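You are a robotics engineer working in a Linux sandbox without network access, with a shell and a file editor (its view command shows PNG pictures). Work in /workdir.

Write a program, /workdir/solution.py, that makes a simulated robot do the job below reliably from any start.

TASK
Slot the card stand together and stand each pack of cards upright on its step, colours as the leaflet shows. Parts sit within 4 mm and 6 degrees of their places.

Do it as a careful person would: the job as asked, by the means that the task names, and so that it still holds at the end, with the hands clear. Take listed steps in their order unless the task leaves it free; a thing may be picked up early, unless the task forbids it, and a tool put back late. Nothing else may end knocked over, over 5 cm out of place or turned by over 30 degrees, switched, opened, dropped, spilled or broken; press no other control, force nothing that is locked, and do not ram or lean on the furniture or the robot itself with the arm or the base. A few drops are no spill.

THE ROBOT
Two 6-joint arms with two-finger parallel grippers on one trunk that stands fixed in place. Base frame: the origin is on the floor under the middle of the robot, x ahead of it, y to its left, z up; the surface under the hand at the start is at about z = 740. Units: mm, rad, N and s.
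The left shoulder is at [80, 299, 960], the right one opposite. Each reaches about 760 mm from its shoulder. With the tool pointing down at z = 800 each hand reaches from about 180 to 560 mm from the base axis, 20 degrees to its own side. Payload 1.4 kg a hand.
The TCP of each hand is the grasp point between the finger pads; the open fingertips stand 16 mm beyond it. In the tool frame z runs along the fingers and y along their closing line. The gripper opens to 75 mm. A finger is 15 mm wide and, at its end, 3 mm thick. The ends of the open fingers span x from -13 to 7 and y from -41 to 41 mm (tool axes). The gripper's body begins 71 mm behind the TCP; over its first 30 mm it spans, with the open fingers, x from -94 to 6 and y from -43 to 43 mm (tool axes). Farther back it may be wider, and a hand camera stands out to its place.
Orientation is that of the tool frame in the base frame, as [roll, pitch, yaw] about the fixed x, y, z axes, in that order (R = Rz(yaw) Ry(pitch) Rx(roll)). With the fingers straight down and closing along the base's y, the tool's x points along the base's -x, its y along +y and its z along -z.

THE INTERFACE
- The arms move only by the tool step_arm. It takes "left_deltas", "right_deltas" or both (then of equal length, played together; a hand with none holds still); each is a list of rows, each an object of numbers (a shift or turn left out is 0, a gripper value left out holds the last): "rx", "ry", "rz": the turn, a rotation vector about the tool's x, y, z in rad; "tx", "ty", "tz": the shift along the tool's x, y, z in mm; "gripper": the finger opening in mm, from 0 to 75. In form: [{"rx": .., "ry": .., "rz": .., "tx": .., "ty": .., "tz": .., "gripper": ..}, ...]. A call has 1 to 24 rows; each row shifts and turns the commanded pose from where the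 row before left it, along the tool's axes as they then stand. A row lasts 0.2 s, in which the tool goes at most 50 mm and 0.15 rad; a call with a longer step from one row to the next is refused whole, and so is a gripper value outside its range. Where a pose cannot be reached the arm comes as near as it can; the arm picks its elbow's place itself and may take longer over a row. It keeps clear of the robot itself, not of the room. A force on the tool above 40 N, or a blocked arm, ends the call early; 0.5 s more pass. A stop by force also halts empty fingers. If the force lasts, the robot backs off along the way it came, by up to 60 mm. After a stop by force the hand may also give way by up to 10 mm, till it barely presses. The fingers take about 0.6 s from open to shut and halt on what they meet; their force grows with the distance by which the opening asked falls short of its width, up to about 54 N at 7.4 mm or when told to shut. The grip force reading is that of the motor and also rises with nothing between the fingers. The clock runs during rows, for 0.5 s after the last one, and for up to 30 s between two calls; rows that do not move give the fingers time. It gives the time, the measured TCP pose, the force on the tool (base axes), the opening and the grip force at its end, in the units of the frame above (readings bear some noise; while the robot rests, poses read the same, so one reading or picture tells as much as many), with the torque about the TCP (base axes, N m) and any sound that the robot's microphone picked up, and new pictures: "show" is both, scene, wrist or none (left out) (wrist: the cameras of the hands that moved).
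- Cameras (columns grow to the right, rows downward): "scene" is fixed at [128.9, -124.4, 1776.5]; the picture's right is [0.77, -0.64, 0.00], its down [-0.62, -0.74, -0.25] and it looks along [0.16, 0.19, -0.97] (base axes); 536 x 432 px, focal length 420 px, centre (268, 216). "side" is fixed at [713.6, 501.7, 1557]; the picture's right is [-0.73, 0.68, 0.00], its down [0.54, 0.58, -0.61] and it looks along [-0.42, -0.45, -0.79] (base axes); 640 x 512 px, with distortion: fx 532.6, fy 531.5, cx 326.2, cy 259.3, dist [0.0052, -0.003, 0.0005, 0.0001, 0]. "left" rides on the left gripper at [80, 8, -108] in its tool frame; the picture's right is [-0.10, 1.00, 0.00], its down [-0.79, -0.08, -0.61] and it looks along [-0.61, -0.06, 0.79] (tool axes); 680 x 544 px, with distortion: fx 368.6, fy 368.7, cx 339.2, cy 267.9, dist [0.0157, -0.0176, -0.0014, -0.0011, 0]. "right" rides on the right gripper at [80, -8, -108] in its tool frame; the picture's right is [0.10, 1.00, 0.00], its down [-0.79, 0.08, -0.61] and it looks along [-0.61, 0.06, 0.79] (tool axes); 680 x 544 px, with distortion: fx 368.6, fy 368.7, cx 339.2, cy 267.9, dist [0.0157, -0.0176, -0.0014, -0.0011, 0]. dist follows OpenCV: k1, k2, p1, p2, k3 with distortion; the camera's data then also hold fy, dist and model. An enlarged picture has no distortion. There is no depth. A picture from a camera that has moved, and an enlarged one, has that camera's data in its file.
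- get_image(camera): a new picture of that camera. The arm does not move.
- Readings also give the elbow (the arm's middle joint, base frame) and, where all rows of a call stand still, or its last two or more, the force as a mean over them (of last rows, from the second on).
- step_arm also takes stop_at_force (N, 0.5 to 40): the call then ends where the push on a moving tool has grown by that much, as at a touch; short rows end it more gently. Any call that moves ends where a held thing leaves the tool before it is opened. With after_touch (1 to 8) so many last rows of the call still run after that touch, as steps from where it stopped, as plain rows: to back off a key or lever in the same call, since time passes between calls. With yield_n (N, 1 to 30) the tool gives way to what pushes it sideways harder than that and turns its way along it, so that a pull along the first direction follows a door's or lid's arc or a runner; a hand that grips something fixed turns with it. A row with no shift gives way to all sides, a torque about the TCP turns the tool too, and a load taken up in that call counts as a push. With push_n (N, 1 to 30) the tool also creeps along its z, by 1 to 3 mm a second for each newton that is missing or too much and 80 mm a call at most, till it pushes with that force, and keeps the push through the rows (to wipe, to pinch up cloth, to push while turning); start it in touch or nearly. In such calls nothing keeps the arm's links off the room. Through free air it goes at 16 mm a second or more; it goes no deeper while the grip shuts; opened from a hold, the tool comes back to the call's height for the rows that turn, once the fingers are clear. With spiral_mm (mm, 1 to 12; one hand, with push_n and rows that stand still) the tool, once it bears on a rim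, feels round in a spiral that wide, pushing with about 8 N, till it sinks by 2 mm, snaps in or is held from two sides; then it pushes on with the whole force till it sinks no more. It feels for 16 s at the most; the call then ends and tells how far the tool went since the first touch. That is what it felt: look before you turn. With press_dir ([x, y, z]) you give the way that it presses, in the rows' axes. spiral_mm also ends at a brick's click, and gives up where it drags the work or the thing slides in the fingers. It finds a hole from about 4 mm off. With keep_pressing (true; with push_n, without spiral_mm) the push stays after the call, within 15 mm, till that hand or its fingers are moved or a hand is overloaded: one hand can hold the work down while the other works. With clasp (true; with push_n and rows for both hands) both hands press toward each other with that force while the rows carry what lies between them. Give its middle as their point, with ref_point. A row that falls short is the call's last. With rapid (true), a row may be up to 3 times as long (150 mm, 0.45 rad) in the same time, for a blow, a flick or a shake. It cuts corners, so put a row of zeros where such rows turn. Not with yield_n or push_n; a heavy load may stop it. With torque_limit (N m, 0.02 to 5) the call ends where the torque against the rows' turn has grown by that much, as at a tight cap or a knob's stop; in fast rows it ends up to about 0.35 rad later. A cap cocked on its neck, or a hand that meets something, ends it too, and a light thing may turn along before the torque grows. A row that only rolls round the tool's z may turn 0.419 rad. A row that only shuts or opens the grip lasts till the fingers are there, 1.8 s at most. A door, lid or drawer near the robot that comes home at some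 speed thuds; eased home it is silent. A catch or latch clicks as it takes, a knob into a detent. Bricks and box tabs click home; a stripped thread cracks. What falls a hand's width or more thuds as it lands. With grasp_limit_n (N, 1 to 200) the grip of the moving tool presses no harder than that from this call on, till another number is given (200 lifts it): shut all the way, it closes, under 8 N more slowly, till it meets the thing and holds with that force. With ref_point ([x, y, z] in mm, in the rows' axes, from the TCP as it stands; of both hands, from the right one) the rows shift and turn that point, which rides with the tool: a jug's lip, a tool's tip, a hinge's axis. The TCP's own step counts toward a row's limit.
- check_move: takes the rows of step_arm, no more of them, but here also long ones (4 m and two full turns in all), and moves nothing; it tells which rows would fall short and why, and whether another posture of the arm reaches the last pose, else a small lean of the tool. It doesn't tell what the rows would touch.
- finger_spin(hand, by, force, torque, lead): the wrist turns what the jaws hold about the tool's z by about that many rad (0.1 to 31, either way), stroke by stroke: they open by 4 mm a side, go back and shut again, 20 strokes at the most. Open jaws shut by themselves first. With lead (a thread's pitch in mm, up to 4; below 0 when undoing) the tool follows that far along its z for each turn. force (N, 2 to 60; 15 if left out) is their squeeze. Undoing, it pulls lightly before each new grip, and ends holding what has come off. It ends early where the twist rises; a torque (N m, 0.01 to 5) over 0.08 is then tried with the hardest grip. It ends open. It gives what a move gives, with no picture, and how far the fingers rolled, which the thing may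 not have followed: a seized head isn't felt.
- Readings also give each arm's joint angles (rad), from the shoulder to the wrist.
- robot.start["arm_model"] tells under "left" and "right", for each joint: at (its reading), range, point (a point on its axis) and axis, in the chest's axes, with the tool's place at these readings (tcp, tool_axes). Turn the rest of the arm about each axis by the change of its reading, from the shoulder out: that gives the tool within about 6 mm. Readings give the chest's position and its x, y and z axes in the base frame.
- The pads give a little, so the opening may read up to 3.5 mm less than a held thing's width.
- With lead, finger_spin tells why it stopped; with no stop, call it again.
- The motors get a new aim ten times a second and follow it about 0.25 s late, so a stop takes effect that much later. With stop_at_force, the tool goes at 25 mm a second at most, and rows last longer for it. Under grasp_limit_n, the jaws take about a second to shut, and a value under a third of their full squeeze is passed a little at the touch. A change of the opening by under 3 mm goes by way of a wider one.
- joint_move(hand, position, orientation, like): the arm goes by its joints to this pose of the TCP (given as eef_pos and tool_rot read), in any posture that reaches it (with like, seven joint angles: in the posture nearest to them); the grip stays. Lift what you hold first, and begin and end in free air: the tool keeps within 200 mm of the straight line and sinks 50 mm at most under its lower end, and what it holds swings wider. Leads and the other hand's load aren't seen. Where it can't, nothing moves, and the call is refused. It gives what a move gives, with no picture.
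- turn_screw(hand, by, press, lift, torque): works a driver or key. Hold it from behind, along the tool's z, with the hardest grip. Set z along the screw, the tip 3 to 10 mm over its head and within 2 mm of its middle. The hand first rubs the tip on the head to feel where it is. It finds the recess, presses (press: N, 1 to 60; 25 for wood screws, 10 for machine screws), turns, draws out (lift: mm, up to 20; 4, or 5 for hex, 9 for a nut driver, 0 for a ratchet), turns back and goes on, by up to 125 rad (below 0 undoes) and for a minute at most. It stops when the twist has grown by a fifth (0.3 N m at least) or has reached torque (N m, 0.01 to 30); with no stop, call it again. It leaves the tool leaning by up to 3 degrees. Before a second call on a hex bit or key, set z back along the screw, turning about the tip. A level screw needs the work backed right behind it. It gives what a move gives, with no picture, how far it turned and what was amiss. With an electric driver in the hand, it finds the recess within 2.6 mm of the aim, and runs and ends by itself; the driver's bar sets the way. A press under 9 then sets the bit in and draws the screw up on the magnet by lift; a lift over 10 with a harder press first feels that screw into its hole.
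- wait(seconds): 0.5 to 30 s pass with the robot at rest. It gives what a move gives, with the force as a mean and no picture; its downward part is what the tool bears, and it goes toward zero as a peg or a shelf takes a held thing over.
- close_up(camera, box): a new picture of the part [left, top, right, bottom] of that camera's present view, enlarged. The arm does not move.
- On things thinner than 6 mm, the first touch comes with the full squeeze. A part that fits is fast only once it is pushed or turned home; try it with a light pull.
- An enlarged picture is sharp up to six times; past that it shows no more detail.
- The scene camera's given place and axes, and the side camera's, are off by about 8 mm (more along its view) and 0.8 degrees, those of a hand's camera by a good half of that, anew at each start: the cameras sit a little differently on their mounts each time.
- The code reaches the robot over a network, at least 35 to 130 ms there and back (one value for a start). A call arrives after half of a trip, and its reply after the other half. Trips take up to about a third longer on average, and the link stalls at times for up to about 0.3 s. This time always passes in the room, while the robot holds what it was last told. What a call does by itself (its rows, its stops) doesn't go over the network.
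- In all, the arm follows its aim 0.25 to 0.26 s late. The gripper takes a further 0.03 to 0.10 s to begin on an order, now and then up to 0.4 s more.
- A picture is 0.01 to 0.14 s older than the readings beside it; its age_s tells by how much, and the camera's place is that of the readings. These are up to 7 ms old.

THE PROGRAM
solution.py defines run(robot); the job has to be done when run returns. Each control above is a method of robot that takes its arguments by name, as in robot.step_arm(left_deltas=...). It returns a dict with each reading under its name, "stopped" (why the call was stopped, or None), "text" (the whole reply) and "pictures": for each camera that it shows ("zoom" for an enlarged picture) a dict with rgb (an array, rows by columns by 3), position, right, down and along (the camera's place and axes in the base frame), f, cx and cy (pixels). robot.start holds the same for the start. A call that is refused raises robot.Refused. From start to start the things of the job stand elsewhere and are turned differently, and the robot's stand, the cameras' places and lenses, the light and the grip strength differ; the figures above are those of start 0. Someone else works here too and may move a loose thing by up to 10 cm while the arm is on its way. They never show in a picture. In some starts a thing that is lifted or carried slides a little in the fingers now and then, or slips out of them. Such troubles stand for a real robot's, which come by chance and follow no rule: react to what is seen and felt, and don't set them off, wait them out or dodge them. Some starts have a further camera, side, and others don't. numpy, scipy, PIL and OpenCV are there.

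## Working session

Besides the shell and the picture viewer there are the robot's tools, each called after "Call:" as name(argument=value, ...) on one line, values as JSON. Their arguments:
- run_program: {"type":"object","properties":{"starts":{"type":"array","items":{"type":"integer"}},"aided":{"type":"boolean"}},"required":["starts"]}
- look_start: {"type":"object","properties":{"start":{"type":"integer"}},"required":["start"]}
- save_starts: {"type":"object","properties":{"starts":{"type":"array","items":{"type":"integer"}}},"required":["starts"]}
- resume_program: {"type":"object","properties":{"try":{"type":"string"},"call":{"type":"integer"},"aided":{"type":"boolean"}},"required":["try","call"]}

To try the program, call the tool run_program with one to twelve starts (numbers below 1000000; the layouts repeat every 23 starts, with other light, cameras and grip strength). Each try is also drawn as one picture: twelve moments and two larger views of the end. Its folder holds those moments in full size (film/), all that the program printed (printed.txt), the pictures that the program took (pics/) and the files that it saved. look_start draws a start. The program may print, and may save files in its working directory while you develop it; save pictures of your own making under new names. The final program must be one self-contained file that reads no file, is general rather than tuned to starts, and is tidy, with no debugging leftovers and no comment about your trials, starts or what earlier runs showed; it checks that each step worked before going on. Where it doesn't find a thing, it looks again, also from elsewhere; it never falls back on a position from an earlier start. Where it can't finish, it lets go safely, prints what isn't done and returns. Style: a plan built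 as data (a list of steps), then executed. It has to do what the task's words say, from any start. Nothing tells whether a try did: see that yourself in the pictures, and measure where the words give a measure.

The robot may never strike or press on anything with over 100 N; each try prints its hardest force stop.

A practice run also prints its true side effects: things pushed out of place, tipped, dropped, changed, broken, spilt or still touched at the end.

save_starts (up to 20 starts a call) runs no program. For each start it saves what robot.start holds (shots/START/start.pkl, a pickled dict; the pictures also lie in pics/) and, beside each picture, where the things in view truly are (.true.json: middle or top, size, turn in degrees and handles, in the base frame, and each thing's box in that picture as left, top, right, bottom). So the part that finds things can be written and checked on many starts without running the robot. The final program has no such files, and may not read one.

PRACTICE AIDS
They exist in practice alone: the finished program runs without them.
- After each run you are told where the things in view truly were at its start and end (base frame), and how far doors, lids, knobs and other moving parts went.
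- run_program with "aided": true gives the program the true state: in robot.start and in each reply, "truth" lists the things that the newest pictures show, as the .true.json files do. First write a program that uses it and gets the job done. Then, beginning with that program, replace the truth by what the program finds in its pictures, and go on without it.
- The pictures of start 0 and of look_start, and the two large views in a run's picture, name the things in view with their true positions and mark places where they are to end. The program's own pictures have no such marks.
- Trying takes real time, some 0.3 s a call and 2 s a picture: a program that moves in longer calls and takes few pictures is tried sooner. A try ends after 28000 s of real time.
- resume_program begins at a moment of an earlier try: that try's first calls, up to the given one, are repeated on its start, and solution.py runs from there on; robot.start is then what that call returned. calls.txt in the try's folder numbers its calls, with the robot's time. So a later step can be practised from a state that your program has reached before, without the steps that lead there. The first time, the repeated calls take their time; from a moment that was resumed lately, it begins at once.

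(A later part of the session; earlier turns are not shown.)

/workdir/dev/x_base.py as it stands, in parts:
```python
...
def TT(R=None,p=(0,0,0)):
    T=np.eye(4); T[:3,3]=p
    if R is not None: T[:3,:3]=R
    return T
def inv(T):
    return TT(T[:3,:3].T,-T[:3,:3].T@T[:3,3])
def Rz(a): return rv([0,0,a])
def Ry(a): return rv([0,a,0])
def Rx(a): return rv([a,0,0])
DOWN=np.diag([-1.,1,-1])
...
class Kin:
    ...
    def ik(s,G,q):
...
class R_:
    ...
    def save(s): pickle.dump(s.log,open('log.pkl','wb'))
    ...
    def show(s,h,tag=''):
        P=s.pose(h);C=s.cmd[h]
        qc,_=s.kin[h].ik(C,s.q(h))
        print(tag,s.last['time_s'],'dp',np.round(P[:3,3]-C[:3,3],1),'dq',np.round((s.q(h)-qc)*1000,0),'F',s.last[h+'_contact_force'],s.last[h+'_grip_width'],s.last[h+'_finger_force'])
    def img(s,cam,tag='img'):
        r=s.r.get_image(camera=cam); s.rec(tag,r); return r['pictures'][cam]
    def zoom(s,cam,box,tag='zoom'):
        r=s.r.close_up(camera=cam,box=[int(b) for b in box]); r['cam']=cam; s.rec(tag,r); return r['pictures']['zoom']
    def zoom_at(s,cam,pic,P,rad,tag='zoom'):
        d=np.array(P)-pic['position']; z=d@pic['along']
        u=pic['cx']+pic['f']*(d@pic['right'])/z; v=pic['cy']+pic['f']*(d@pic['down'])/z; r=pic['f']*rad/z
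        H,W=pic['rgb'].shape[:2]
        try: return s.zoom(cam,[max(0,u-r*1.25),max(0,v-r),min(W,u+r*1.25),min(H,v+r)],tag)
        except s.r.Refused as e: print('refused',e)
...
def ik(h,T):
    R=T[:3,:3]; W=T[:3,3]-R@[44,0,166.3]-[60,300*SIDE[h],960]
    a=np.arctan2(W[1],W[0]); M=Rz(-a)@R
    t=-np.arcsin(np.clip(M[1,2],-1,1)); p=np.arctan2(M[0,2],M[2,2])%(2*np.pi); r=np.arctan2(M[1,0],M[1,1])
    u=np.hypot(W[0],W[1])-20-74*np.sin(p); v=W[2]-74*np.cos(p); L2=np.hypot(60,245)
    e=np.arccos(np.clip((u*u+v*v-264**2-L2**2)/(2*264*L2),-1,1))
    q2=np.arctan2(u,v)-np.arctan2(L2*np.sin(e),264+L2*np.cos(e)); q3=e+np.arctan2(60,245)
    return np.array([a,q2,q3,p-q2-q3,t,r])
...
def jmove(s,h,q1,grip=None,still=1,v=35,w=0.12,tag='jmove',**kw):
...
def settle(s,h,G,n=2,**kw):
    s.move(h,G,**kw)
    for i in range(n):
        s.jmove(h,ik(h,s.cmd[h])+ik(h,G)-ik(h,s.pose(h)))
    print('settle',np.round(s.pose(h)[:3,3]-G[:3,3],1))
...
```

View /workdir/v/a.png

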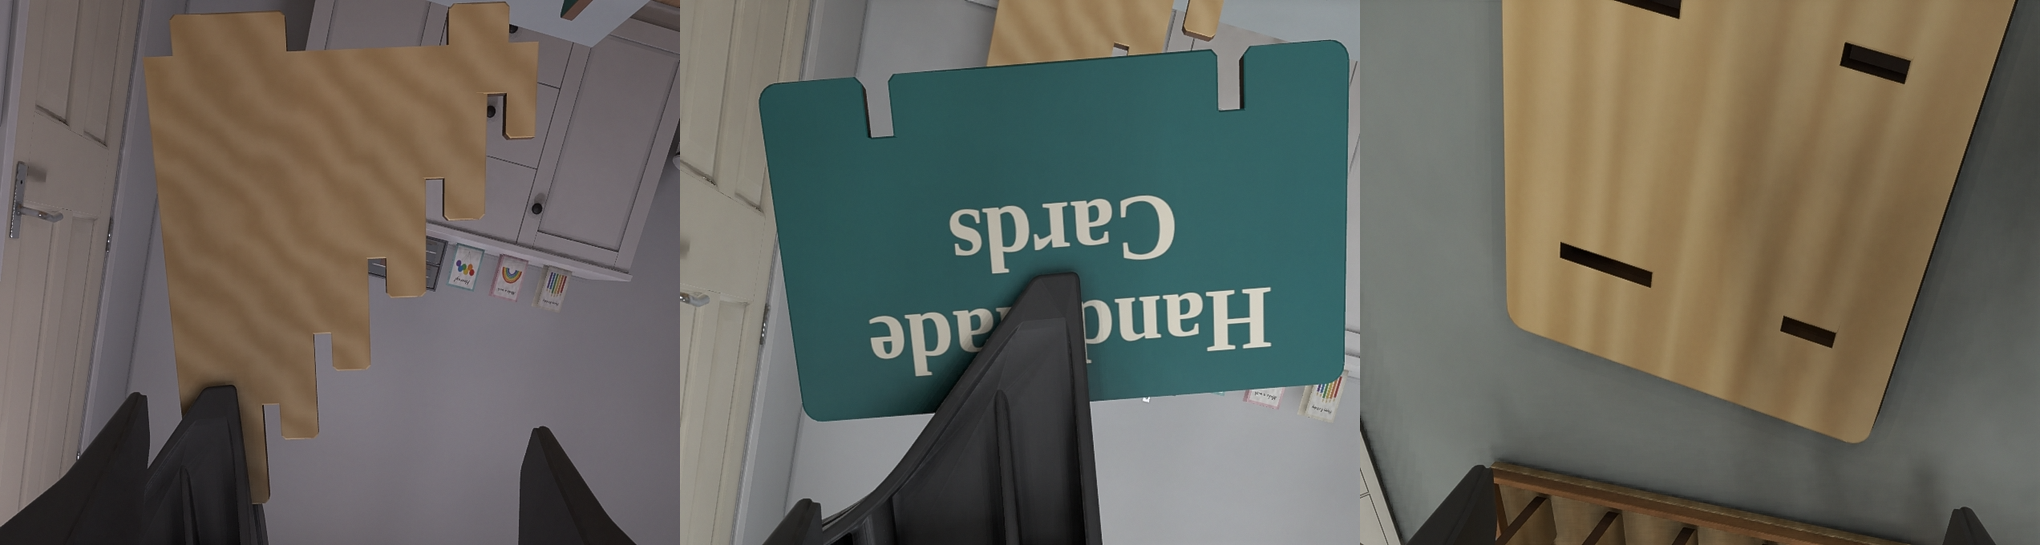

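```bash
cd /workdir; mkdir -p src; cat > src/a_geom.py <<'E'
import cv2
import numpy as np
from scipy.spatial.transform import Rotation

DEG = np.pi / 180


# ---------------------------------------------------------------- poses

def turn(vector):
    return cv2.Rodrigues(np.asarray(vector, float))[0]


def turn_vector(matrix):
    return Rotation.from_matrix(matrix[:3, :3]).as_rotvec()


def pose(rotation=None, place=(0, 0, 0)):
    result = np.eye(4)
    result[:3, 3] = place
    if rotation is not None:
        result[:3, :3] = rotation[:3, :3]
    return result


def shift(x=0.0, y=0.0, z=0.0):
    return pose(None, (x, y, z))


def rot_x(angle):
    return pose(turn((angle, 0, 0)))


def rot_y(angle):
    return pose(turn((0, angle, 0)))


def rot_z(angle):
    return pose(turn((0, 0, angle)))


def inverse(frame):
    return pose(frame[:3, :3].T, -frame[:3, :3].T @ frame[:3, 3])


def carry(frame, points):
    return np.asarray(points, float) @ frame[:3, :3].T + frame[:3, 3]


def yaw_of(frame):
    return np.arctan2(frame[1, 0], frame[0, 0])


def wrap(angle):
    return (angle + np.pi) % (2 * np.pi) - np.pi


def unit(vectors):
    return vectors / np.maximum(np.linalg.norm(vectors, axis=-1, keepdims=True), 1e-9)


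def twist(frame):
    """Shift and turn of a pose as six numbers."""
    return np.r_[frame[:3, 3], turn_vector(frame)]


def untwist(six):
    return pose(turn(six[3:]), six[:3])


# ---------------------------------------------------------------- solids

class Prism:
    """An outline, with holes, drawn out along one axis. The outline uses the other two axes in their order."""
    CELL = 0.2

    def __init__(self, axis, low, high, outline, *holes):
        self.axis, self.flat = axis, [k for k in range(3) if k != axis]
        self.loops = [np.array(loop, float) for loop in (outline, *holes)]
        self.low = self.lift(self.loops[0].min(0)[None], low)[0]
        self.high = self.lift(self.loops[0].max(0)[None], high)[0]
        cells = [np.round((loop - self.low[self.flat]) / self.CELL * 16).astype(np.int32) for loop in self.loops]
        mask = np.zeros(cells[0].max(0)[::-1] // 16 + 2, np.uint8)
        cv2.fillPoly(mask, cells, 1, shift=4)
        self.mask = cv2.erode(mask, np.ones((3, 3), np.uint8)).astype(bool)

    def lift(self, points, level):
        result = np.full((len(points), 3), float(level))
        result[:, self.flat] = points
        return result

    def edges(self):
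        """Start, end and the two face normals of every sharp edge."""
        found = []
        ends = (self.low[self.axis], self.high[self.axis])
        for index, loop in enumerate(self.loops):
            after = np.roll(loop, -1, 0)
            sense = np.sign(np.sum(loop[:, 0] * after[:, 1] - loop[:, 1] * after[:, 0])) * (-1 if index else 1)
            side = self.lift(unit(after - loop)[:, ::-1] * (sense, -sense), 0)
            for level, way in zip(ends, (-1, 1)):
                found.append(np.stack([self.lift(loop, level), self.lift(after, level),
                                       self.lift(loop * 0, way), side], 1))
            before = np.roll(side, 1, 0)
            sharp = np.sum(side * before, 1) < 0.75
            found.append(np.stack([self.lift(loop, ends[0]), self.lift(loop, ends[1]), before, side], 1)[sharp])
        return np.concatenate(found)

    def hides(self, eye, points):
        """Which of the points' lines of sight pass through the prism."""
        ray = eye - points
        ray[np.abs(ray) < 1e-9] = 1e-9
        first, second = (self.low + 0.05 - points) / ray, (self.high - 0.05 - points) / ray
        enter = np.maximum(np.minimum(first, second).max(1), 0)
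        leave = np.minimum(np.maximum(first, second).min(1), 1)
        hidden = leave > enter
        if hidden.any():
            share = enter[hidden, None] + (leave - enter)[hidden, None] * np.linspace(0, 1, 9)
            spots = points[hidden][:, None, self.flat] + share[..., None] * ray[hidden][:, None, self.flat]
            cell = np.round((spots - self.low[self.flat]) / self.CELL).astype(int)
            hidden[hidden] = self.mask[cell[..., 1], cell[..., 0]].any(1)
        return hidden


def rectangle(u0, u1, v0, v1):
    return [(u0, v0), (u1, v0), (u1, v1), (u0, v1)]


def box(x0, x1, y0, y1, z0, z1):
    return Prism(2, z0, z1, rectangle(x0, x1, y0, y1))


def corner(u, v, radius, quarter):
    """A rounded corner about (u, v); quarter 0 faces +u +v and the others follow anticlockwise."""
    angles = (quarter + np.linspace(0, 1, 5)) * np.pi / 2
    return list(zip(u + radius * np.cos(angles), v + radius * np.sin(angles)))


class Shape:
    """A rigid thing made of prisms."""

    def __init__(self, *prisms):
        self.prisms = prisms
        self.edges = np.concatenate([prism.edges() for prism in prisms])
        self.low = np.min([prism.low for prism in prisms], 0)
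        self.high = np.max([prism.high for prism in prisms], 0)
        self.corners = np.array([(x, y, z) for x in (self.low[0], self.high[0]) for y in (self.low[1], self.high[1])
                                 for z in (self.low[2], self.high[2])])


class Body:
    """A shape at a pose."""

    def __init__(self, name, shape, frame=None):
        self.name, self.shape = name, shape
        self.pose = np.eye(4) if frame is None else frame

    def corners(self):
        return carry(self.pose, self.shape.corners)

    def hides(self, eye, points):
        back = inverse(self.pose)
        eye, points = carry(back, eye), carry(back, points)
        return np.any([prism.hides(eye, points) for prism in self.shape.prisms], 0)


E
cat > src/c_vision.py <<'E'
# ---------------------------------------------------------------- fitting shapes to pictures

class View:
    """An undistorted picture with the pose of its camera."""
    BINS = 8

    def __init__(self, picture):
        self.rgb = np.ascontiguousarray(picture["rgb"], np.uint8)
        self.focal = np.array([picture["f"], picture.get("fy", picture["f"])], float)
        self.centre = np.array([picture["cx"], picture["cy"]], float) - 0.5
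        if picture.get("dist") is not None:
            lens = np.array([[self.focal[0], 0, self.centre[0]], [0, self.focal[1], self.centre[1]], [0, 0, 1]])
            self.rgb = cv2.undistort(self.rgb, lens, np.array(picture["dist"], float))
        axes = np.column_stack([picture["right"], picture["down"], picture["along"]])
        self.given = pose(Rotation.from_matrix(axes).as_matrix(), picture["position"])
        self.pose = self.given.copy()
        self.size = np.array(self.rgb.shape[1::-1])
        self.tone = 70 * np.log(cv2.GaussianBlur(self.rgb.astype(np.float32), (0, 0), 0.6) + 25)
        self.screens = []
        self._maps = {}

    def project(self, points):
        local = carry(inverse(self.pose), points)
        return self.centre + self.focal * local[..., :2] / np.maximum(local[..., 2:], 1.0)

    def inside(self, pixels, border=4):
        return np.all((pixels > border) & (pixels < self.size - 1 - border), -1)

    def slopes(self, points):
        """How the points' pixels move as the points move."""
        local = carry(inverse(self.pose), points)
        slope = np.zeros((len(points), 2, 3))
        slope[:, 0, 0], slope[:, 1, 1] = self.focal[0], self.focal[1]
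        slope[:, :, 2] = -self.focal * local[:, :2] / local[:, 2:]
        return slope / local[:, 2, None, None] @ self.pose[:3, :3].T

    def read(self, image, pixels):
        flat = pixels.reshape(len(pixels), -1, 2).astype(np.float32)
        values = cv2.remap(image, flat[..., 0], flat[..., 1], cv2.INTER_LINEAR, borderMode=cv2.BORDER_REPLICATE)
        return values.reshape(*pixels.shape[:-1], 3).astype(np.float32)

    def edge_maps(self, blur):
        """For each edge direction, how near each pixel is to a clear edge that runs that way."""
        if 0 not in self._maps:
            smooth = cv2.GaussianBlur(self.tone, (0, 0), 0.8)
            across, down = cv2.Sobel(smooth, cv2.CV_32F, 1, 0) / 8, cv2.Sobel(smooth, cv2.CV_32F, 0, 1) / 8
            uu, vv, uv = (across * across).sum(2), (down * down).sum(2), (across * down).sum(2)
            power = uu + vv + 1e-6
            angles = np.arange(self.BINS) * 2 * np.pi / self.BINS
            self._maps[0] = [(power / (power + 10) * np.clip(((uu - vv) * np.cos(a) + 2 * uv * np.sin(a)) / power, 0, 1)
                              ** 3).astype(np.float32) for a in angles]
        if blur not in self._maps:
            disc = cv2.getStructuringElement(cv2.MORPH_ELLIPSE, (2 * blur - 1,) * 2)
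            spread = [cv2.GaussianBlur(cv2.dilate(m, disc), (0, 0), 0.6 * blur) for m in self._maps[0]]
            self._maps[blur] = np.stack([m - 0.6 * cv2.blur(m, (8 * blur + 9,) * 2) for m in spread])
        return self._maps[blur]


class Samples:
    """Points on those edges of some bodies that a view shows."""

    def __init__(self, view, bodies, others=(), spacing=5.0):
        eye = view.pose[:3, 3]
        points, ways, owners, sources = [], [], [], []
        for index, body in enumerate(bodies):
            edges = body.shape.edges
            sight = unit(carry(inverse(body.pose), eye) - (edges[:, 0] + edges[:, 1]) / 2)
            facing = np.einsum("ekj,ej->ek", edges[:, 2:], sight).max(1) > 0.02
            start, end = carry(body.pose, edges[:, 0]), carry(body.pose, edges[:, 1])
            length = np.minimum(np.linalg.norm(view.project(end) - view.project(start), axis=1), 900)
            count = np.where(facing & (length > 4), np.ceil((length / spacing) ** 0.9), 0).astype(int)
            edge = np.repeat(np.arange(len(edges)), count)
            share = (np.arange(count.sum()) - np.repeat(np.cumsum(count) - count, count) + 1) / (count[edge] + 1)
            points.append(start[edge] + (end - start)[edge] * share[:, None])
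            ways.append(unit(end - start)[edge])
            owners.append(np.full(len(edge), index))
            sources.append(np.c_[edge, share])
        points = np.concatenate(points)
        keep = np.flatnonzero(view.inside(view.project(points)) & ((points - eye) @ view.pose[:3, 2] > 20))
        for body in (*bodies, *others, *view.screens):
            keep = keep[~body.hides(eye, points[keep])]
        self.view, self.bodies = view, bodies
        self.owner, self.source = np.concatenate(owners)[keep], np.concatenate(sources)[keep]
        points, ways = points[keep], np.concatenate(ways)[keep]
        self.pixel = view.project(points)
        self.along = unit(view.project(points + 0.1 * ways) - self.pixel)
        self.normal = self.along[:, ::-1] * (1, -1)
        back = np.array([inverse(body.pose) for body in bodies])[self.owner]
        self.local = np.einsum("nij,nj->ni", back[:, :3, :3], points) + back[:, :3, 3]
        self.offset = self.strength = np.zeros((0, 4))

    def points(self):
        frames = np.array([body.pose for body in self.bodies])[self.owner]
        return np.einsum("nij,nj->ni", frames[:, :3, :3], self.local) + frames[:, :3, 3]

    def slopes(self, plays):
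        """How the samples' pixels move with the six numbers of each play."""
        points = self.points()
        slope = self.view.slopes(points)
        blocks = []
        for play in plays:
            sign = np.array([body in play.members for body in self.bodies], float) - (self.view in play.members)
            axes = play.frame[:3, :3]
            swing = np.cross(axes.T[None], (points - play.frame[:3, 3])[:, None]).transpose(0, 2, 1)
            blocks.append(np.concatenate([slope @ axes, slope @ swing], 2) * sign[self.owner, None, None] * play.sigma)
        return np.concatenate(blocks, 2)

    def seek(self, reach):
        """Find the clearest steps in colour across each sample, up to reach pixels from it."""
        if not len(self.pixel):
            return
        steps = np.arange(-reach - 2, reach + 3)
        grid = (self.pixel[:, None, None] + steps[None, :, None, None] * self.normal[:, None, None]
                + np.array([-1.5, 0, 1.5])[None, None, :, None] * self.along[:, None, None])
        tone = self.view.read(self.view.tone, grid).mean(2)
        light = np.exp(tone / 70)
        contrast = np.linalg.norm(tone[:, 2:] - tone[:, :-2], axis=2)[:, 1:-1] / 2
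        step = np.linalg.norm(light[:, 2:] - light[:, :-2], axis=2)
        before, here, after = step[:, :-2], step[:, 1:-1], step[:, 2:]
        strength = np.where((here > before) & (here >= after), contrast ** 3 / (contrast ** 3 + 25), 0)
        offset = steps[2:-2] + np.clip(0.5 * (before - after) / np.minimum(before - 2 * here + after, -1e-6), -1, 1)
        best = np.argsort(-strength * (1 - 0.4 * np.abs(offset) / reach), 1)[:, :4]
        self.offset, self.strength = np.take_along_axis(offset, best, 1), np.take_along_axis(strength, best, 1)

    def misses(self, width):
        """Each sample's distance in pixels to its likeliest edge, and the trust put in that edge."""
        gap = self.offset - np.sum((self.view.project(self.points()) - self.pixel) * self.normal, 1)[:, None]
        like = self.strength * np.exp(-0.5 * (gap / width) ** 2)
        total = like.sum(1) + 1e-12
        return (like * gap).sum(1) / total, total / (total + 0.25)


class Play:
    """Bodies or views that may move as one, by about so many mm and degrees along the axes of a frame."""

    def __init__(self, members, frame, mm, degrees):
        self.members, self.frame = list(members), frame.copy()
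        self.sigma = np.r_[np.broadcast_to(mm, 3), np.broadcast_to(degrees, 3) * DEG]
        self.used = np.zeros(6)
        self.doubt = self.sigma.copy()

    def move(self, amount):
        self.used += amount
        change = self.frame @ untwist(amount * self.sigma) @ inverse(self.frame)
        for member in self.members:
            member.pose = change @ member.pose


def search(views, bodies, play, others=()):
    """Move a play to where the bodies' edges best meet the edges in the views."""
    random = np.random.default_rng(0)
    sets = []
    for view in views:
        samples = Samples(view, bodies, others, 7.0)
        pick = random.permutation(len(samples.pixel))[:450]
        if len(pick) > 10:
            angle = np.arctan2(samples.normal[pick, 1], samples.normal[pick, 0])
            bins = np.round(angle / np.pi * View.BINS).astype(int) % View.BINS
            sets.append((view, samples.pixel[pick], bins, samples.slopes([play])[pick]))
    if not sets:
        return
    slopes = np.concatenate([entry[3] for entry in sets]).reshape(-1, 6)
    power, axes = np.linalg.eigh(2 * slopes.T @ slopes / len(slopes))
    pixels_per_sigma = np.sqrt(np.maximum(power, 1e-9))

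    def score(amounts, blur):
        total = 0
        for view, pixel, bins, slope in sets:
            at = (pixel.ravel() + 0.5 + amounts @ slope.reshape(-1, 6).T).astype(np.int32)
            total = total + view.edge_maps(blur)[bins, np.clip(at[:, 1::2], 0, view.size[1] - 1),
                                                 np.clip(at[:, ::2], 0, view.size[0] - 1)].sum(1)
        return 2 * total / len(slopes) - 0.003 * np.sum(amounts ** 2, 1)

    def distinct(amounts, scores, apart, count):
        left, chosen = amounts[np.argsort(-scores)[:600]], []
        while len(left) and len(chosen) < count:
            chosen.append(left[0])
            left = left[np.linalg.norm((left - left[0]) @ axes * pixels_per_sigma, axis=1) > apart]
        return np.array(chosen)

    blurs = [b for b in (8, 4) if b < pixels_per_sigma.max() / 3] + [2]
    amounts = np.r_[np.zeros((1, 6)), random.normal(size=(4000, 6)) * random.uniform(0.4, 1.3, (4000, 1))]
    best = distinct(amounts, score(amounts, blurs[0]), 1.5 * blurs[0], 16)
    for blur in blurs:
        for size in (0.8, 0.6, 0.4, 0.3):
            stride = np.minimum(size * blur / pixels_per_sigma, 0.5)
            tries = best[:, None] + random.normal(size=(len(best), 40, 6)) * stride @ axes.T
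            tries[:, 0] = best
            scores = score(tries.reshape(-1, 6), blur).reshape(len(best), -1)
            best, top = tries[np.arange(len(best)), scores.argmax(1)], scores.max(1)
        best = distinct(best, top, 0.7 * blur, 8)
    play.move(best[0])


def fit(views, bodies, plays, others=(), widths=(2.5, 1.2, 0.7)):
    """Draw the bodies' edges onto the edges in the views. Gives each body's samples in all and those that match."""
    count = 6 * len(plays)
    for width in widths:
        sets = [Samples(view, bodies, others) for view in views]
        for samples in sets:
            samples.seek(int(2.5 * width + 2))
        slopes = np.concatenate([np.einsum("ni,nij->nj", s.normal, s.slopes(plays)) for s in sets])
        for narrowing in (1.0, 1.0, 0.85, 0.85, 0.7, 0.7):
            gap, trust = np.concatenate([samples.misses(width * narrowing) for samples in sets], 1)
            weighted = slopes.T * trust / (0.6 + 0.6 * width) ** 2
            firmness = weighted @ slopes + np.eye(count)
            step = np.linalg.solve(firmness, weighted @ gap - np.concatenate([play.used for play in plays]))
            for play, amount in zip(plays, step.reshape(-1, 6)):
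                play.move(1.3 * amount)
    for play, doubt in zip(plays, np.sqrt(np.diag(np.linalg.inv(firmness))).reshape(-1, 6)):
        play.doubt = doubt * play.sigma
    owner = np.concatenate([samples.owner for samples in sets])
    match = np.concatenate([samples.misses(0.8)[1] > 0.5 for samples in sets])
    return {body: np.array([np.sum(owner == k), np.sum(match[owner == k])]) for k, body in enumerate(bodies)}


E
cat > dev/draw.py <<'E'
def overlay(view,bodies,others=(),k=2,screens=False):
    im=cv2.resize(np.ascontiguousarray(view.rgb[:,:,::-1]),None,fx=k,fy=k,interpolation=cv2.INTER_CUBIC)
    s=Samples(view,bodies,others); s.seek(3)
    if len(s.pixel):
        g,t=s.misses(0.8)
        for p,w in zip(s.pixel,t):
            cv2.circle(im,tuple(int(round(a)) for a in ((p+0.5)*k-0.5)*16),16,(0,255,0) if w>0.5 else (0,0,255),-1,cv2.LINE_AA,4)
    if screens and view.screens:
        s=Samples(view,view.screens,())
        for p in s.pixel: cv2.circle(im,tuple(int(round(a)) for a in ((p+0.5)*k-0.5)*16),12,(255,255,0),-1,cv2.LINE_AA,4)
    return im
def loadpic(f):
    import json
    p=json.load(open(f[:-4]+'.json')); p['rgb']=cv2.imread(f)[:,:,::-1]; return p
def grid(ims,cols,name='v/a.png',W=None):
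    if W: ims=[cv2.resize(i,(W,W*4//5),interpolation=cv2.INTER_AREA) for i in ims]
    ims=list(ims)
    while len(ims)%cols: ims.append(ims[0]*0)
    cv2.imwrite('/workdir/'+name,np.vstack([np.hstack(ims[i:i+cols]) for i in range(0,len(ims),cols)]))
E
cat > dev/g1.py <<'E'
for f in ('src/a_geom.py','src/c_vision.py','dev/draw.py'): exec(open(f).read())
from scipy.optimize import least_squares
np.set_printoptions(precision=2,suppress=True,linewidth=170)
v=View(loadpic('runs/008_start11/pics/015_zoom.png'))
px=np.array([(538,42),(144,57),(486,93),(426,178),(369,258),(315,333),(264,405),(182,414)],float)
def model(p):
    x0,z0,dx,dz,zb=p
    return np.array([(-66,-3,0),(66,-3,0)]+[(x0+i*dx,-3,z0+i*dz) for i in range(5)]+[(66,-3,zb)])
T0=shift(383,196,912)
r=least_squares(lambda x:np.r_[(v.project(carry(T0@untwist(x[:6]),model(x[6:])))-px).ravel()],[0]*6+[-49,15,21,30,140])
print(r.x,r.cost); T=T0@untwist(r.x[:6])
def back(v,T,px,ax,lev):
    C=inverse(T)@v.pose; d=np.c_[(np.array(px)-v.centre)/v.focal,np.ones(len(px))]@C[:3,:3].T
    return C[:3,3]+d*((lev-C[ax,3])/d[:,ax])[:,None]
print(back(v,T,[(172,55),(287,51),(448,45),(510,42),(230,13),(520,137),(506,93),(444,178),(465,218),(300,437),(258,502)],1,-3))
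v=View(loadpic('runs/008_start57/pics/006_zoom.png'))
T=shift(401,36,759)@rot_z(-11*DEG)
print(back(v,T,np.array([(1561,242),(1652,271),(1651,287),(1560,258),(1783,316),(1836,332),(1832,347),(1780,331),(1846,43),(1912,62),(1906,83),(1840,65),(1680,18)])-(1360,0),2,0))
E
python3 dev/g1.py
```

```text
[ 13.05 -13.41 -22.2   -0.06  -0.13   0.   -48.8   14.85  20.82  26.05 121.18] 0.15172975576431919
[[ 56.64  -3.    -0.28]
 [ 18.25  -3.    -0.16]
 [-35.72  -3.    -0.13]
 [-56.56  -3.    -0.32]
 [ 36.3   -3.   -11.87]
 [-60.82  -3.    28.96]
 [-55.6   -3.    15.04]
 [-34.37  -3.    41.19]
 [-41.89  -3.    54.73]
 [ 21.52  -3.   132.19]
 [ 39.69  -3.   157.89]]
[[ 54.48   2.45   0.  ]
 [ 17.96   4.58   0.  ]
 [ 17.83  10.71   0.  ]
 [ 54.8    8.6    0.  ]
 [-33.75   8.8    0.  ]
 [-54.19   9.66   0.  ]
 [-54.    15.66   0.  ]
 [-33.68  14.72   0.  ]
 [-37.26 -79.47   0.  ]
 [-58.09 -78.32   0.  ]
 [-57.81 -72.62   0.  ]
 [-36.74 -73.49  -0.  ]
 [ 15.66 -76.55   0.  ]]
```

```bash
cd /workdir; cat > dev/g2.py <<'E'
for f in ('src/a_geom.py','src/c_vision.py','dev/draw.py'): exec(open(f).read())
from scipy.optimize import least_squares
import sys
np.set_printoptions(precision=2,suppress=True,linewidth=170)
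def parfit(groups,make,P,fixed=(),widths=(2,2,1.5,1.2,1,0.8,0.8,0.8)):
    # groups: list of (views, body)
    names=[k for k in P if k not in fixed]; P0=dict(P)
    for w in widths:
        sh=make(**P); dE=[(make(**{**P,k:P[k]+0.01}).edges-sh.edges)/0.01 for k in names]
        n=6*len(groups)+len(names); H=np.eye(n)*1e-2; H[6*len(groups):,6*len(groups):]=np.eye(len(names))*2; g=np.zeros(n); plays=[]
        for i,(views,b) in enumerate(groups):
            b.shape=sh; pl=Play([b],b.pose,10,5); plays.append(pl)
            for v in views:
                s=Samples(v,[b],(),3.0); s.seek(int(2.5*w+2)); gap,tr=s.misses(w)
                J=np.zeros((len(gap),n)); J[:,6*i:6*i+6]=np.einsum('ni,nij->nj',s.normal,s.slopes([pl]))
                S=np.einsum('ni,nij->nj',s.normal,v.slopes(s.points()))@b.pose[:3,:3]
                e=s.source[:,0].astype(int);t=s.source[:,1:]
                for j,d in enumerate(dE): J[:,6*len(groups)+j]=np.sum(S*(d[e,0]*(1-t)+d[e,1]*t),1)
                H+=(J.T*tr)@J; g+=(J.T*tr)@gap
        x=np.linalg.solve(H,g)*1.2
        for i,pl in enumerate(plays): pl.move(x[6*i:6*i+6])
        for j,k in enumerate(names): P[k]+=x[6*len(groups)+j]
    print({k:round(float(v),2) for k,v in P.items()})
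    return P
def pnp(v,T0,X,px):
    r=least_squares(lambda x:np.r_[(v.project(carry(T0@untwist(x),X))-px).ravel(),x[3:]*5],[0]*6); return T0@untwist(r.x)
def V(run,*ns): return [View(loadpic(f'runs/{run}/pics/{n:03d}_zoom.png')) for n in ns]
def cheek(L,t,x0,dx,z0,dz,w,h,top,tab,a0,a1,b0,b1,c,c2,ct):
    o=[(-L,0),(-L,z0+h-c2),(-L+c2,z0+h)]
    for i in range(6):
        x=x0+i*dx;z=z0+i*dz; nz=z+dz+h if i<5 else top
        o+=[(x-w/2-c,z+h),(x-w/2,z+h-c),(x-w/2,z),(x+w/2,z),(x+w/2,nz-c),(x+w/2+c,nz)]
    o+=[(L-c2,top),(L,top-c2),(L,0)]
    for p,q in((b1,b0),(a1,a0)): o+=[(p,0),(p,-tab+ct),(p-ct,-tab),(q+ct,-tab),(q,-tab+ct),(q,0)]
    return Shape(Prism(1,-t/2,t/2,o))
def slat(L,t,H,s,w,d,c,r):
    o=corner(L-r,H-r,r,0)+corner(-L+r,H-r,r,1)+corner(-L+r,r,r,2)
    for y in(-s,s): o+=[(y-w/2-c,0),(y-w/2,c),(y-w/2,d),(y+w/2,d),(y+w/2,c),(y+w/2+c,0)]
    return Shape(Prism(0,-t/2,t/2,o+corner(L-r,r,r,3)))
def base(X,Y,t,r,s,w,a0,a1,b0,b1):
    o=corner(X-r,Y-r,r,0)+corner(-X+r,Y-r,r,1)+corner(-X+r,-Y+r,r,2)+corner(X-r,-Y+r,r,3)
    return Shape(Prism(2,-t,0,o,*[rectangle(p,q,y-w/2,y+w/2) for y in(-s,s) for p,q in((a0,a1),(b0,b1))]))
if __name__=='__main__':
    ims=[]
    P=dict(L=66,t=6,x0=-52,dx=20.8,z0=15,dz=26,w=6.6,h=14,top=169,tab=12,a0=-56.4,a1=-35.8,b0=18.3,b1=56.6,c=1.5,c2=1,ct=1.5)
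    G=[]
    vs=V('008_start11',15,16,17)
    T=pnp(vs[0],shift(383,196,912),np.array([(-66,-3,0),(66,-3,0)]+[(-48.8+i*20.82,-3,14.85+i*26.05) for i in range(5)]),np.array([(538,42),(144,57),(486,93),(426,178),(369,258),(315,333),(264,405)]))
    G.append((vs,Body('c',cheek(**P),T)))
    for vs,T0 in((V('008_start11',21,22,23),T),(V('008_start57',15),shift(400,393,760)),(V('008_start57',20),shift(404,-319,760)@rot_z(9*DEG)),(V('007_start11',25),shift(381,197,890)),(V('007_start11',24),shift(381,197,890))):
        b=Body('c',cheek(**P),T0.copy())
        for k in(1,.3): search(vs[:1],[b],Play([b],T0@shift(0,0,70),15*k,4*k))
        print(list(fit(vs,[b],[Play([b],b.pose,10,5)]).values())); G.append((vs,b))
    parfit(G,cheek,P,('L',))
    ims+=[overlay(vs[0],[b],k=1) for vs,b in G]
    P=dict(L=75,t=6,H=84,s=45,w=6.6,d=14,c=2,r=5); G=[]
    for vs in(V('008_start34',21,23),V('008_start34',26)):
        T0=shift(419,196,918)@rot_z(91*DEG) if not G else G[0][1].pose.copy()
        if not G: T0=pnp(vs[0],T0,np.array([(-3,-75,0),(-3,75,0),(-3,75,84),(-3,-75,84)]),np.array([(77,85),(668,39),(663,382),(127,422)]))
        b=Body('c',slat(**P),T0)
        for k in(1,.3): search(vs[:1],[b],Play([b],T0@shift(0,0,40),10*k,3*k))
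        print(list(fit(vs,[b],[Play([b],b.pose,10,5)]).values())); G.append((vs,b))
    parfit(G,slat,P,('L',))
    ims+=[overlay(vs[0],[b],k=1) for vs,b in G]
    P=dict(X=80,Y=85,t=19,r=10,s=45,w=6.6,a0=-56.7,a1=-35.5,b0=18,b1=56.9); G=[]
    T=shift(401,36,759)@rot_z(-11*DEG)
    for vs,T0 in((V('008_start57',6),T@shift(0,-35,0)),(V('008_start57',10),T@shift(0,-35,0)),(V('003_start4',5),shift(435,-9,759)@rot_z(251*DEG))):
        b=Body('c',base(**P),T0.copy())
        for k in(1,.3): search(vs[:1],[b],Play([b],T0,15*k,3*k))
        print(list(fit(vs,[b],[Play([b],b.pose,10,5)]).values())); G.append((vs,b))
    parfit(G,base,P,('Y',))
    ims+=[overlay(vs[0],[b],k=1) for vs,b in G]
    grid(ims,4,W=480)
E
time python3 dev/g2.py
```

```text
[array([1104,  962])]
[array([361, 349])]
[array([387, 366])]
[array([462, 339])]
[array([328, 237])]
{'L': 66.0, 't': 5.88, 'x0': -52.51, 'dx': 20.98, 'z0': 15.02, 'dz': 25.94, 'w': 6.58, 'h': 14.0, 'top': 168.78, 'tab': 12.01, 'a0': -56.03, 'a1': -36.01, 'b0': 18.01, 'b1': 56.0, 'c': 1.62, 'c2': 0.01, 'ct': 1.55}
[array([439, 412])]
[array([328, 282])]
{'L': 75.0, 't': 5.98, 'H': 83.92, 's': 44.99, 'w': 6.62, 'd': 14.0, 'c': 1.55, 'r': 4.88}
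[array([345, 323])]
[array([295, 290])]
[array([387, 330])]
{'X': 79.76, 'Y': 85.0, 't': 12.42, 'r': 8.01, 's': 44.97, 'w': 6.39, 'a0': -56.18, 'a1': -35.43, 'b0': 17.6, 'b1': 56.37}
real	0m3.510s
user	0m5.818s
sys	0m0.353s
```

View /workdir/v/a.png

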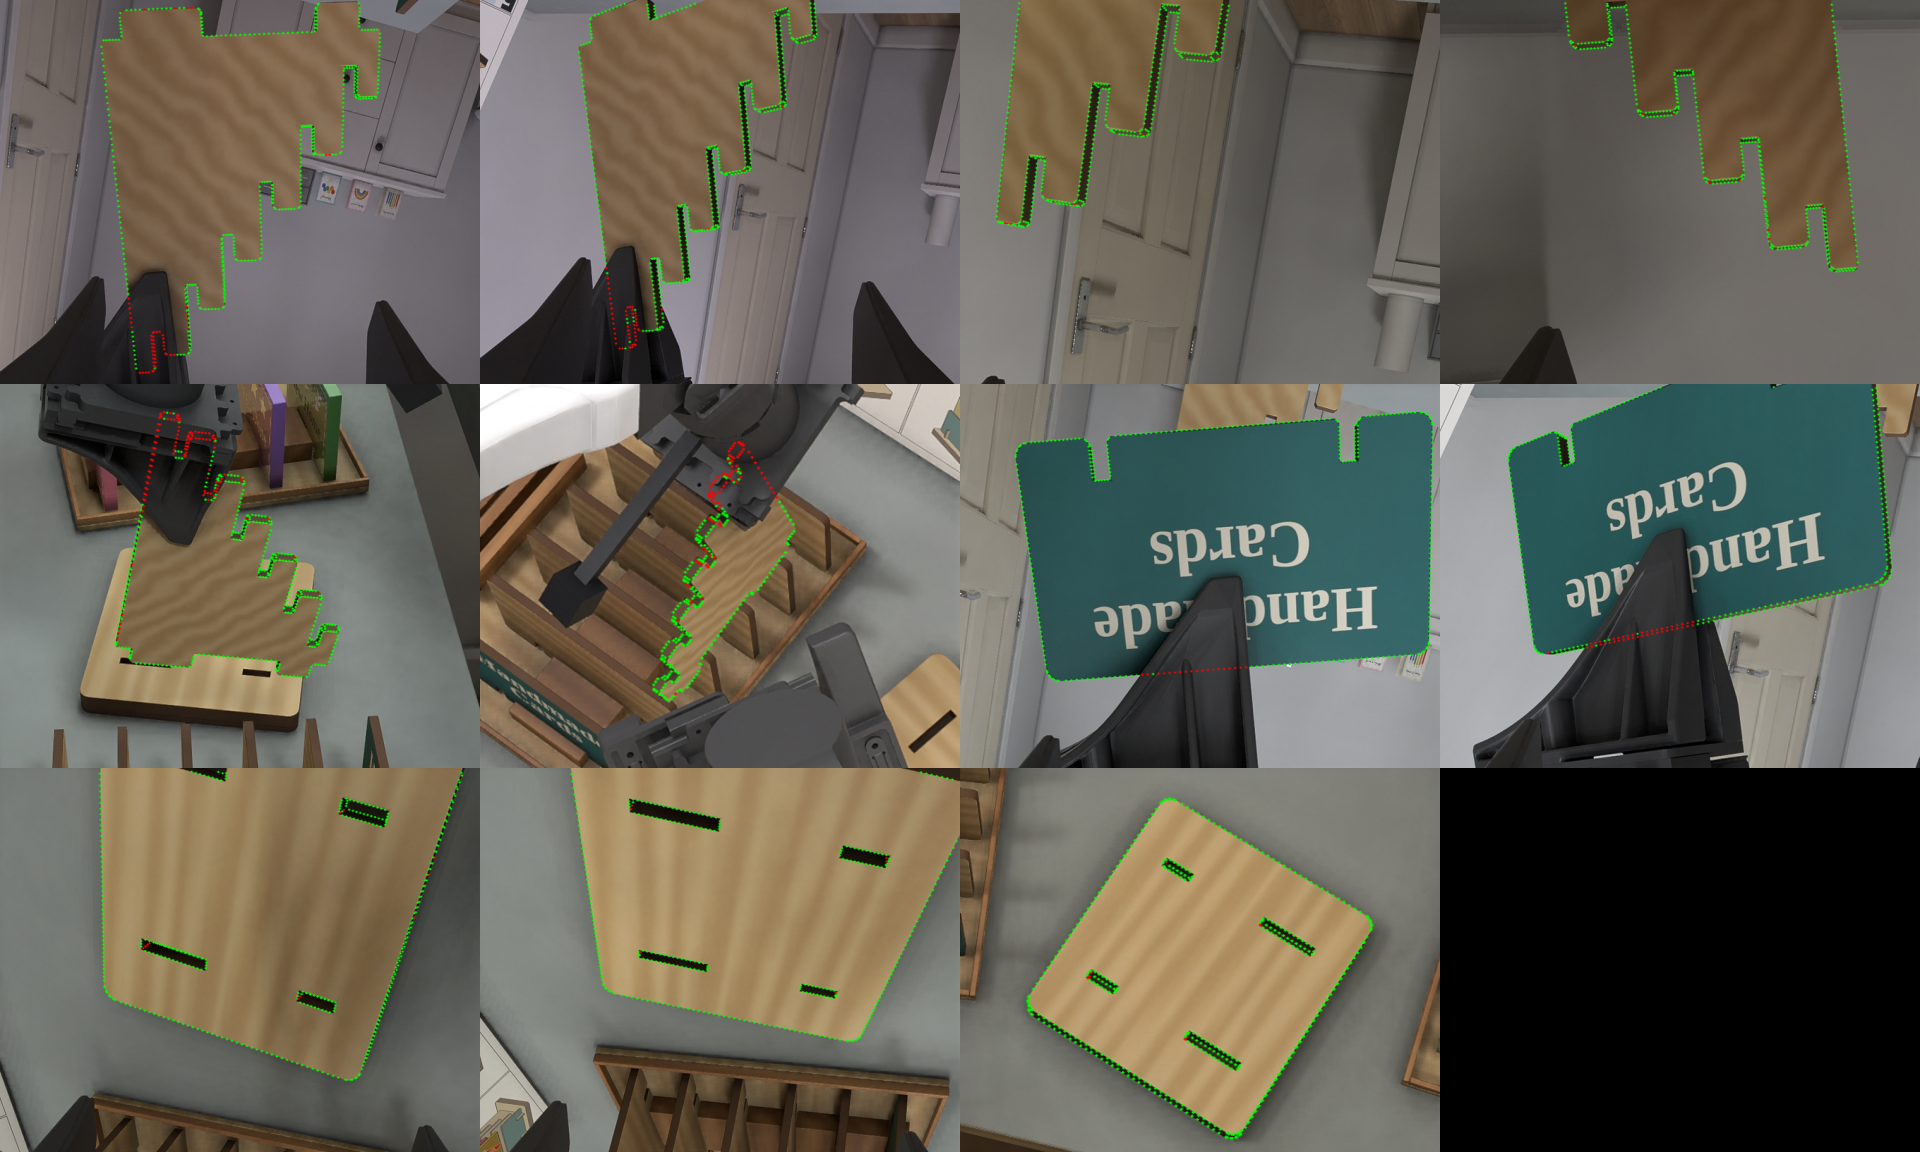

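```bash
cd /workdir; cat > dev/x4.py <<'E'
def run(robot):
    R=R_(robot); h='left'
    R.move('right',TT(DOWN,[280,-350,1000]))
    G=TT(Rx(-10*D)@Rz(-90*D)@DOWN,[400,45,920])
    q0=ik(h,G); print(q0)
    R.jmove(h,q0); pr=R.img(h)
    for j in range(6):
        q=q0.copy()
        st=0.005
        for k,d in enumerate([6]+[-1]*12+[1]*12+[-6]):
            q[j]+=d*st; R.jmove(h,q,still=1,tag=f'j{j}'); R.zoom(h,[170,0,510,272],tag=f'z{j}')
    R.save()
    A=Rz(-60*D)@DOWN
    R.jmove(h,ik(h,TT(Ry(-10*D)@A,[520,90,860])),grip=0)
    R.settle(h,TT(Ry(-10*D)@A,[520,90,800]))
    G=R.cmd[h].copy(); G[2,3]-=32; R.move(h,G,v=5)
    for i in range(6):
        G[0,3]-=20; R.move(h,G,v=5); R.show(h,'push')
    G[2,3]+=100;R.move(h,G)
    R.settle(h,TT(Ry(-10*D)@A,[500,50,800]))
    G=R.cmd[h].copy(); G[2,3]-=32; R.move(h,G,v=5)
    G[0,3]-=60; R.move(h,G,v=5); R.show(h,'push')
    G[2,3]+=100;R.move(h,G)
E
cat dev/x_base.py dev/x4.py > solution.py
```

```text
(no output)
```

Call:
run_program(starts=[11], aided=true)

```text
start 11: the program ran to its end; ended at 212 s after 333 calls; force stops 0; side effects: none; picture: runs/009_start11/film.png
truly, at the start (base frame, mm): card stand base middle [401.0, 36.0, 749.0], turned -101.0 degrees; stepped cheek middle [400.0, 393.0, 838.0], turned -90.0 degrees; stepped cheek middle [404.0, -319.0, 838.0], turned -81.0 degrees; teal name slat middle [300.0, 275.0, 790.0], turned -90.0 degrees; plain slat middle [340.0, 275.0, 790.0], turned -90.0 degrees; plain slat middle [380.0, 275.0, 790.0], turned -90.0 degrees; plain slat middle [420.0, 275.0, 790.0], turned -90.0 degrees; plain slat middle [460.0, 275.0, 790.0], turned -90.0 degrees; plain slat middle [500.0, 275.0, 790.0], turned -90.0 degrees; yellow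 notecard pack middle [385.0, -204.0, 793.0], turned -81.0 degrees; pink notecard pack middle [482.0, -188.0, 793.0], turned -81.0 degrees; green notecard pack middle [289.0, -220.0, 793.0], turned -81.0 degrees; purple notecard pack middle [337.0, -212.0, 793.0], turned -81.0 degrees; blue notecard pack middle [434.0, -196.0, 793.0], turned -81.0 degrees; card pack tray middle [391.0, -240.0, 756.0], turned -81.0 degrees; slat tray middle [400.0, 305.0, 756.0], turned -90.0 degrees
truly, at the end (base frame, mm): card stand base middle [350.0, 22.0, 749.0], turned -83.0 degrees; stepped cheek middle [400.0, 393.0, 838.0], turned -90.0 degrees; stepped cheek middle [404.0, -319.0, 838.0], turned -81.0 degrees; teal name slat middle [300.0, 275.0, 790.0], turned -90.0 degrees; plain slat middle [340.0, 275.0, 790.0], turned -90.0 degrees; plain slat middle [380.0, 275.0, 790.0], turned -90.0 degrees; plain slat middle [420.0, 275.0, 790.0], turned -90.0 degrees; plain slat middle [460.0, 275.0, 790.0], turned -90.0 degrees; plain slat middle [500.0, 275.0, 790.0], turned -90.0 degrees; yellow notecard pack middle [385.0, -204.0, 793.0], turned -81.0 degrees; pink notecard pack middle [482.0, -188.0, 793.0], turned -81.0 degrees; green notecard pack middle [289.0, -220.0, 793.0], turned -81.0 degrees; purple notecard pack middle [337.0, -212.0, 793.0], turned -81.0 degrees; blue notecard pack middle [434.0, -196.0, 793.0], turned -81.0 degrees; card stand leaflet middle [706.0, 124.0, 873.0], turned -89.0 degrees; slat tray middle [400.0, 305.0, 756.0], turned -90.0 degrees
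[-0.67015796  0.6214995   1.22777186  1.18323762  0.1365158   0.89317358]
settle [ 1.9 -0.7 -0.9]
push 191.0 dp [ 1.3  2.  -8. ] dq [ -8.  20.  -8.  -7. -11.  -8.] F [4.5, -1.8, -1.3] 0.2 45.9
push 192.6 dp [10.5  2.3 -2.9] dq [-11.  12. -10. -30.   9. -13.] F [4.1, -1.2, -0.4] 0.2 46.1
push 194.2 dp [15.6  2.5  0.6] dq [-13.   6. -11. -40.  20. -17.] F [4.2, 0.0, 0.2] 0.2 45.6
push 195.8 dp [21.4  2.1  3.7] dq [-18.   9. -27. -38.  31. -21.] F [4.2, 0.3, 1.9] 0.2 46.3
push 197.4 dp [24.   1.1  5.6] dq [-15.   3. -23. -48.  42. -21.] F [4.1, 0.3, 1.5] 0.2 45.8
push 199.1 dp [25.7  0.1  5.8] dq [-16.   7. -30. -48.  48. -22.] F [5.3, -0.4, 0.3] 0.2 46.0
settle [-1.8  2.2 -3.5]
push 209.9 dp [ 5.1  2.6 -3.1] dq [ -7.  16. -14.  -2.  11. -14.] F [2.1, -0.6, -2.2] 0.2 45.7
```

```bash
cd /workdir; df -h . | tail -1; du -sh runs
```

```text
/dev/vda        252G  2.0G   80G   3% /
388M	runs
```

```bash
cd /workdir; python3 -c "import matplotlib; print(matplotlib.__version__)"; cat > dev/f1.py <<'E'
exec(open('dev/x_base.py').read())
__name__='x'
exec(open('dev/g2.py').read())
L=pickle.load(open('runs/009_start11/log.pkl','rb'))
B=Body('b',base(80,85,18.5,8,45,6.6,-56.3,-35.7,17.7,56.3),shift(401,36,758.5)@rot_z(-11*DEG))
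corr=None;out=[]
for e in L:
    if e['tag'][0]!='z': continue
    v=View(e['r']['pictures']['zoom'])
    if corr is not None: v.pose=v.given@corr
    search([v],[B],Play([v],v.pose,5,2 if corr is None else .5))
    r=fit([v],[B],[Play([v],v.pose,10,3)])
    corr=inverse(v.given)@v.pose
    l=e['last'];P=TT(Rot.from_euler('xyz',l['left_tool_rot']).as_matrix(),l['left_eef_pos'])
    Pt=v.pose@inverse(v.given)@P
    out.append((int(e['tag'][1]),ik('left',e['cmd']['left']),ik('left',P),ik('left',Pt),Pt[:3,3]-P[:3,3],r[B],np.array(l['left_joint angles'])[[0,1,3,4,5,6]],twist(inverse(P)@v.given),P,Pt))
pickle.dump(out,open('dev/f1.pkl','wb'))
cv2.imwrite('v/b.png',overlay(v,[B],k=1))
E
python3 dev/f1.py; cat > dev/f2.py <<'E'
import pickle,numpy as np
np.set_printoptions(precision=1,suppress=True,linewidth=220)
o=pickle.load(open('dev/f1.pkl','rb'))
q0=o[-1][1]
print(o[0][5],o[-1][5],o[0][4],(o[0][3]-o[0][2])*1000)
print(np.std([e[7] for e in o],0)*[1,1,1,1e3,1e3,1e3],np.mean([e[7] for e in o],0)*[1,1,1,1e3,1e3,1e3])
for j in range(6):
    E=[e for e in o if e[0]==j]
    f=lambda a:' '.join('%5.1f'%x for x in a)
    print('j',j)
    if j==0: print(' cmd ',f([(e[1]-q0)[j]*1000 for e in E]))
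    print(' m-c ',f([(e[2]-e[1])[j]*1000 for e in E]))
    print(' t-m ',f([(e[3]-e[2])[j]*1000 for e in E]))
    print(' other m-c first/last',(E[0][2]-E[0][1])*1000,(E[-1][2]-E[-1][1])*1000)
E
python3 dev/f2.py
```

```text
[296 278] [0 0] [ -5.3 -10.8  -0.2] [-33.2 -52.2  85.2 -97.6 -21.6 -51.2]
[0.2 0.2 0.2 0.7 0.7 0.7] [  79.7    8.3 -108.1 -495.2 -549.2 1602.4]
j 0
 cmd   30.0  25.0  20.0  15.0  10.0   5.0   0.0  -5.0 -10.0 -15.0 -20.0 -25.0 -30.0 -25.0 -20.0 -15.0 -10.0  -5.0   0.0   5.0  10.0  15.0  20.0  25.0  30.0   0.0
 m-c  -13.4  -8.6  -4.4  -2.4   1.8   5.8   5.1   5.2   4.9   6.0   4.4   2.8   3.7   0.0  -1.6  -5.4  -4.3  -4.0  -3.6  -6.0  -5.8  -6.5  -5.6  -5.4  -7.9   4.5
 t-m  -33.2 -33.0 -31.6 -29.1 -28.1 -27.8 -15.2  90.7 2312.3   nan   nan   nan   nan   nan   nan   nan   nan   nan   nan   nan   nan   nan   nan   nan   nan   nan
 other m-c first/last [-13.4 -20.1  13.6   2.8 -10.1  -9.9] [  4.5 -10.2  12.8  -4.1  -8.3   1.1]
j 1
 m-c  -21.1 -15.9 -10.6  -5.3  -1.0   3.8   8.8  14.1  17.7  22.7  27.1  20.4  24.7  19.7  15.3  10.3   6.4   2.9  -3.9  -6.7  -8.9 -14.2 -14.6 -15.4 -18.8  10.7
 t-m    nan   nan   nan   nan   nan   nan   nan   nan   nan   nan   nan   nan   nan   nan   nan   nan   nan   nan   nan   nan   nan   nan   nan   nan   nan   nan
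 other m-c first/last [  3.8 -21.1  15.2  -7.7  -6.9   0.7] [ 3.  10.7  0.5 -0.2 -4.7  1.3]
j 2
 m-c  -15.5 -11.1  -2.4   1.5   6.1   7.4   4.8   3.8   7.9   2.9   7.7   8.0   2.9  -0.4   3.2   6.2   1.8  -1.8   0.9   2.0  -0.9   5.7  -0.0  -4.0   2.3   4.0
 t-m    nan   nan   nan   nan   nan   nan   nan   nan   nan   nan   nan   nan   nan   nan   nan   nan   nan   nan   nan   nan   nan   nan   nan   nan   nan   nan
 other m-c first/last [  2.8  10.4 -15.5   1.7  -5.1   2. ] [-0.8  7.7  4.  -1.8 -3.   2.3]
j 3
 m-c  -12.2  -4.7   0.2  -3.9   1.1   2.1   7.8   3.6  -3.8  -3.1   2.9   5.5  11.3   1.9  -0.8  -5.7  -8.3  -7.9 -15.0  -5.9  -9.9 -10.1 -13.4  -2.7  -9.1  -2.2
 t-m    nan   nan   nan   nan   nan   nan   nan   nan   nan   nan   nan   nan   nan   nan   nan   nan   nan   nan   nan   nan   nan   nan   nan   nan   nan   nan
 other m-c first/last [ -0.1   7.6   4.2 -12.2  -2.7   1.5] [-0.6  4.   8.8 -2.2 -2.5  1.6]
j 4
 m-c  -13.0  -7.9  -3.6   1.4   3.7   8.6   9.5   8.9  10.3  11.8  12.4  13.3  13.4   8.3   3.3   0.3  -4.7  -5.9 -11.0 -15.3 -10.4 -14.7 -11.0 -16.1 -12.4   6.2
 t-m    nan   nan   nan   nan   nan   nan   nan   nan   nan   nan   nan   nan   nan   nan   nan   nan   nan   nan   nan   nan   nan   nan   nan   nan   nan   nan
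 other m-c first/last [ -1.2   5.3   6.8   0.5 -13.    0.5] [-3.   4.3  7.9 -3.6  6.2  1. ]
j 5
 m-c   -7.6  -2.3   2.9   3.2   3.8   7.8  12.8   8.0   9.5   3.6   8.6   1.5   7.9   2.5  -1.1   0.2  -5.8  -6.4  -7.8  -8.2  -1.3  -6.1  -7.9  -9.4  -5.2   5.2
 t-m    nan   nan   nan   nan   nan   nan   nan   nan   nan   nan   nan   nan   nan   nan   nan   nan   nan   nan   nan   nan   nan   nan   nan   nan   nan   nan
 other m-c first/last [-2.3  5.8  6.3 -3.7  4.5 -7.6] [-1.9  4.2  0.3 -1.9  3.9  5.2]Traceback (most recent call last):
  File "<string>", line 1, in <module>
    import matplotlib; print(matplotlib.__version__)
    ^^^^^^^^^^^^^^^^^
ModuleNotFoundError: No module named 'matplotlib'
<string>:146: RuntimeWarning: overflow encountered in matmul
<string>:146: RuntimeWarning: invalid value encountered in matmul
```

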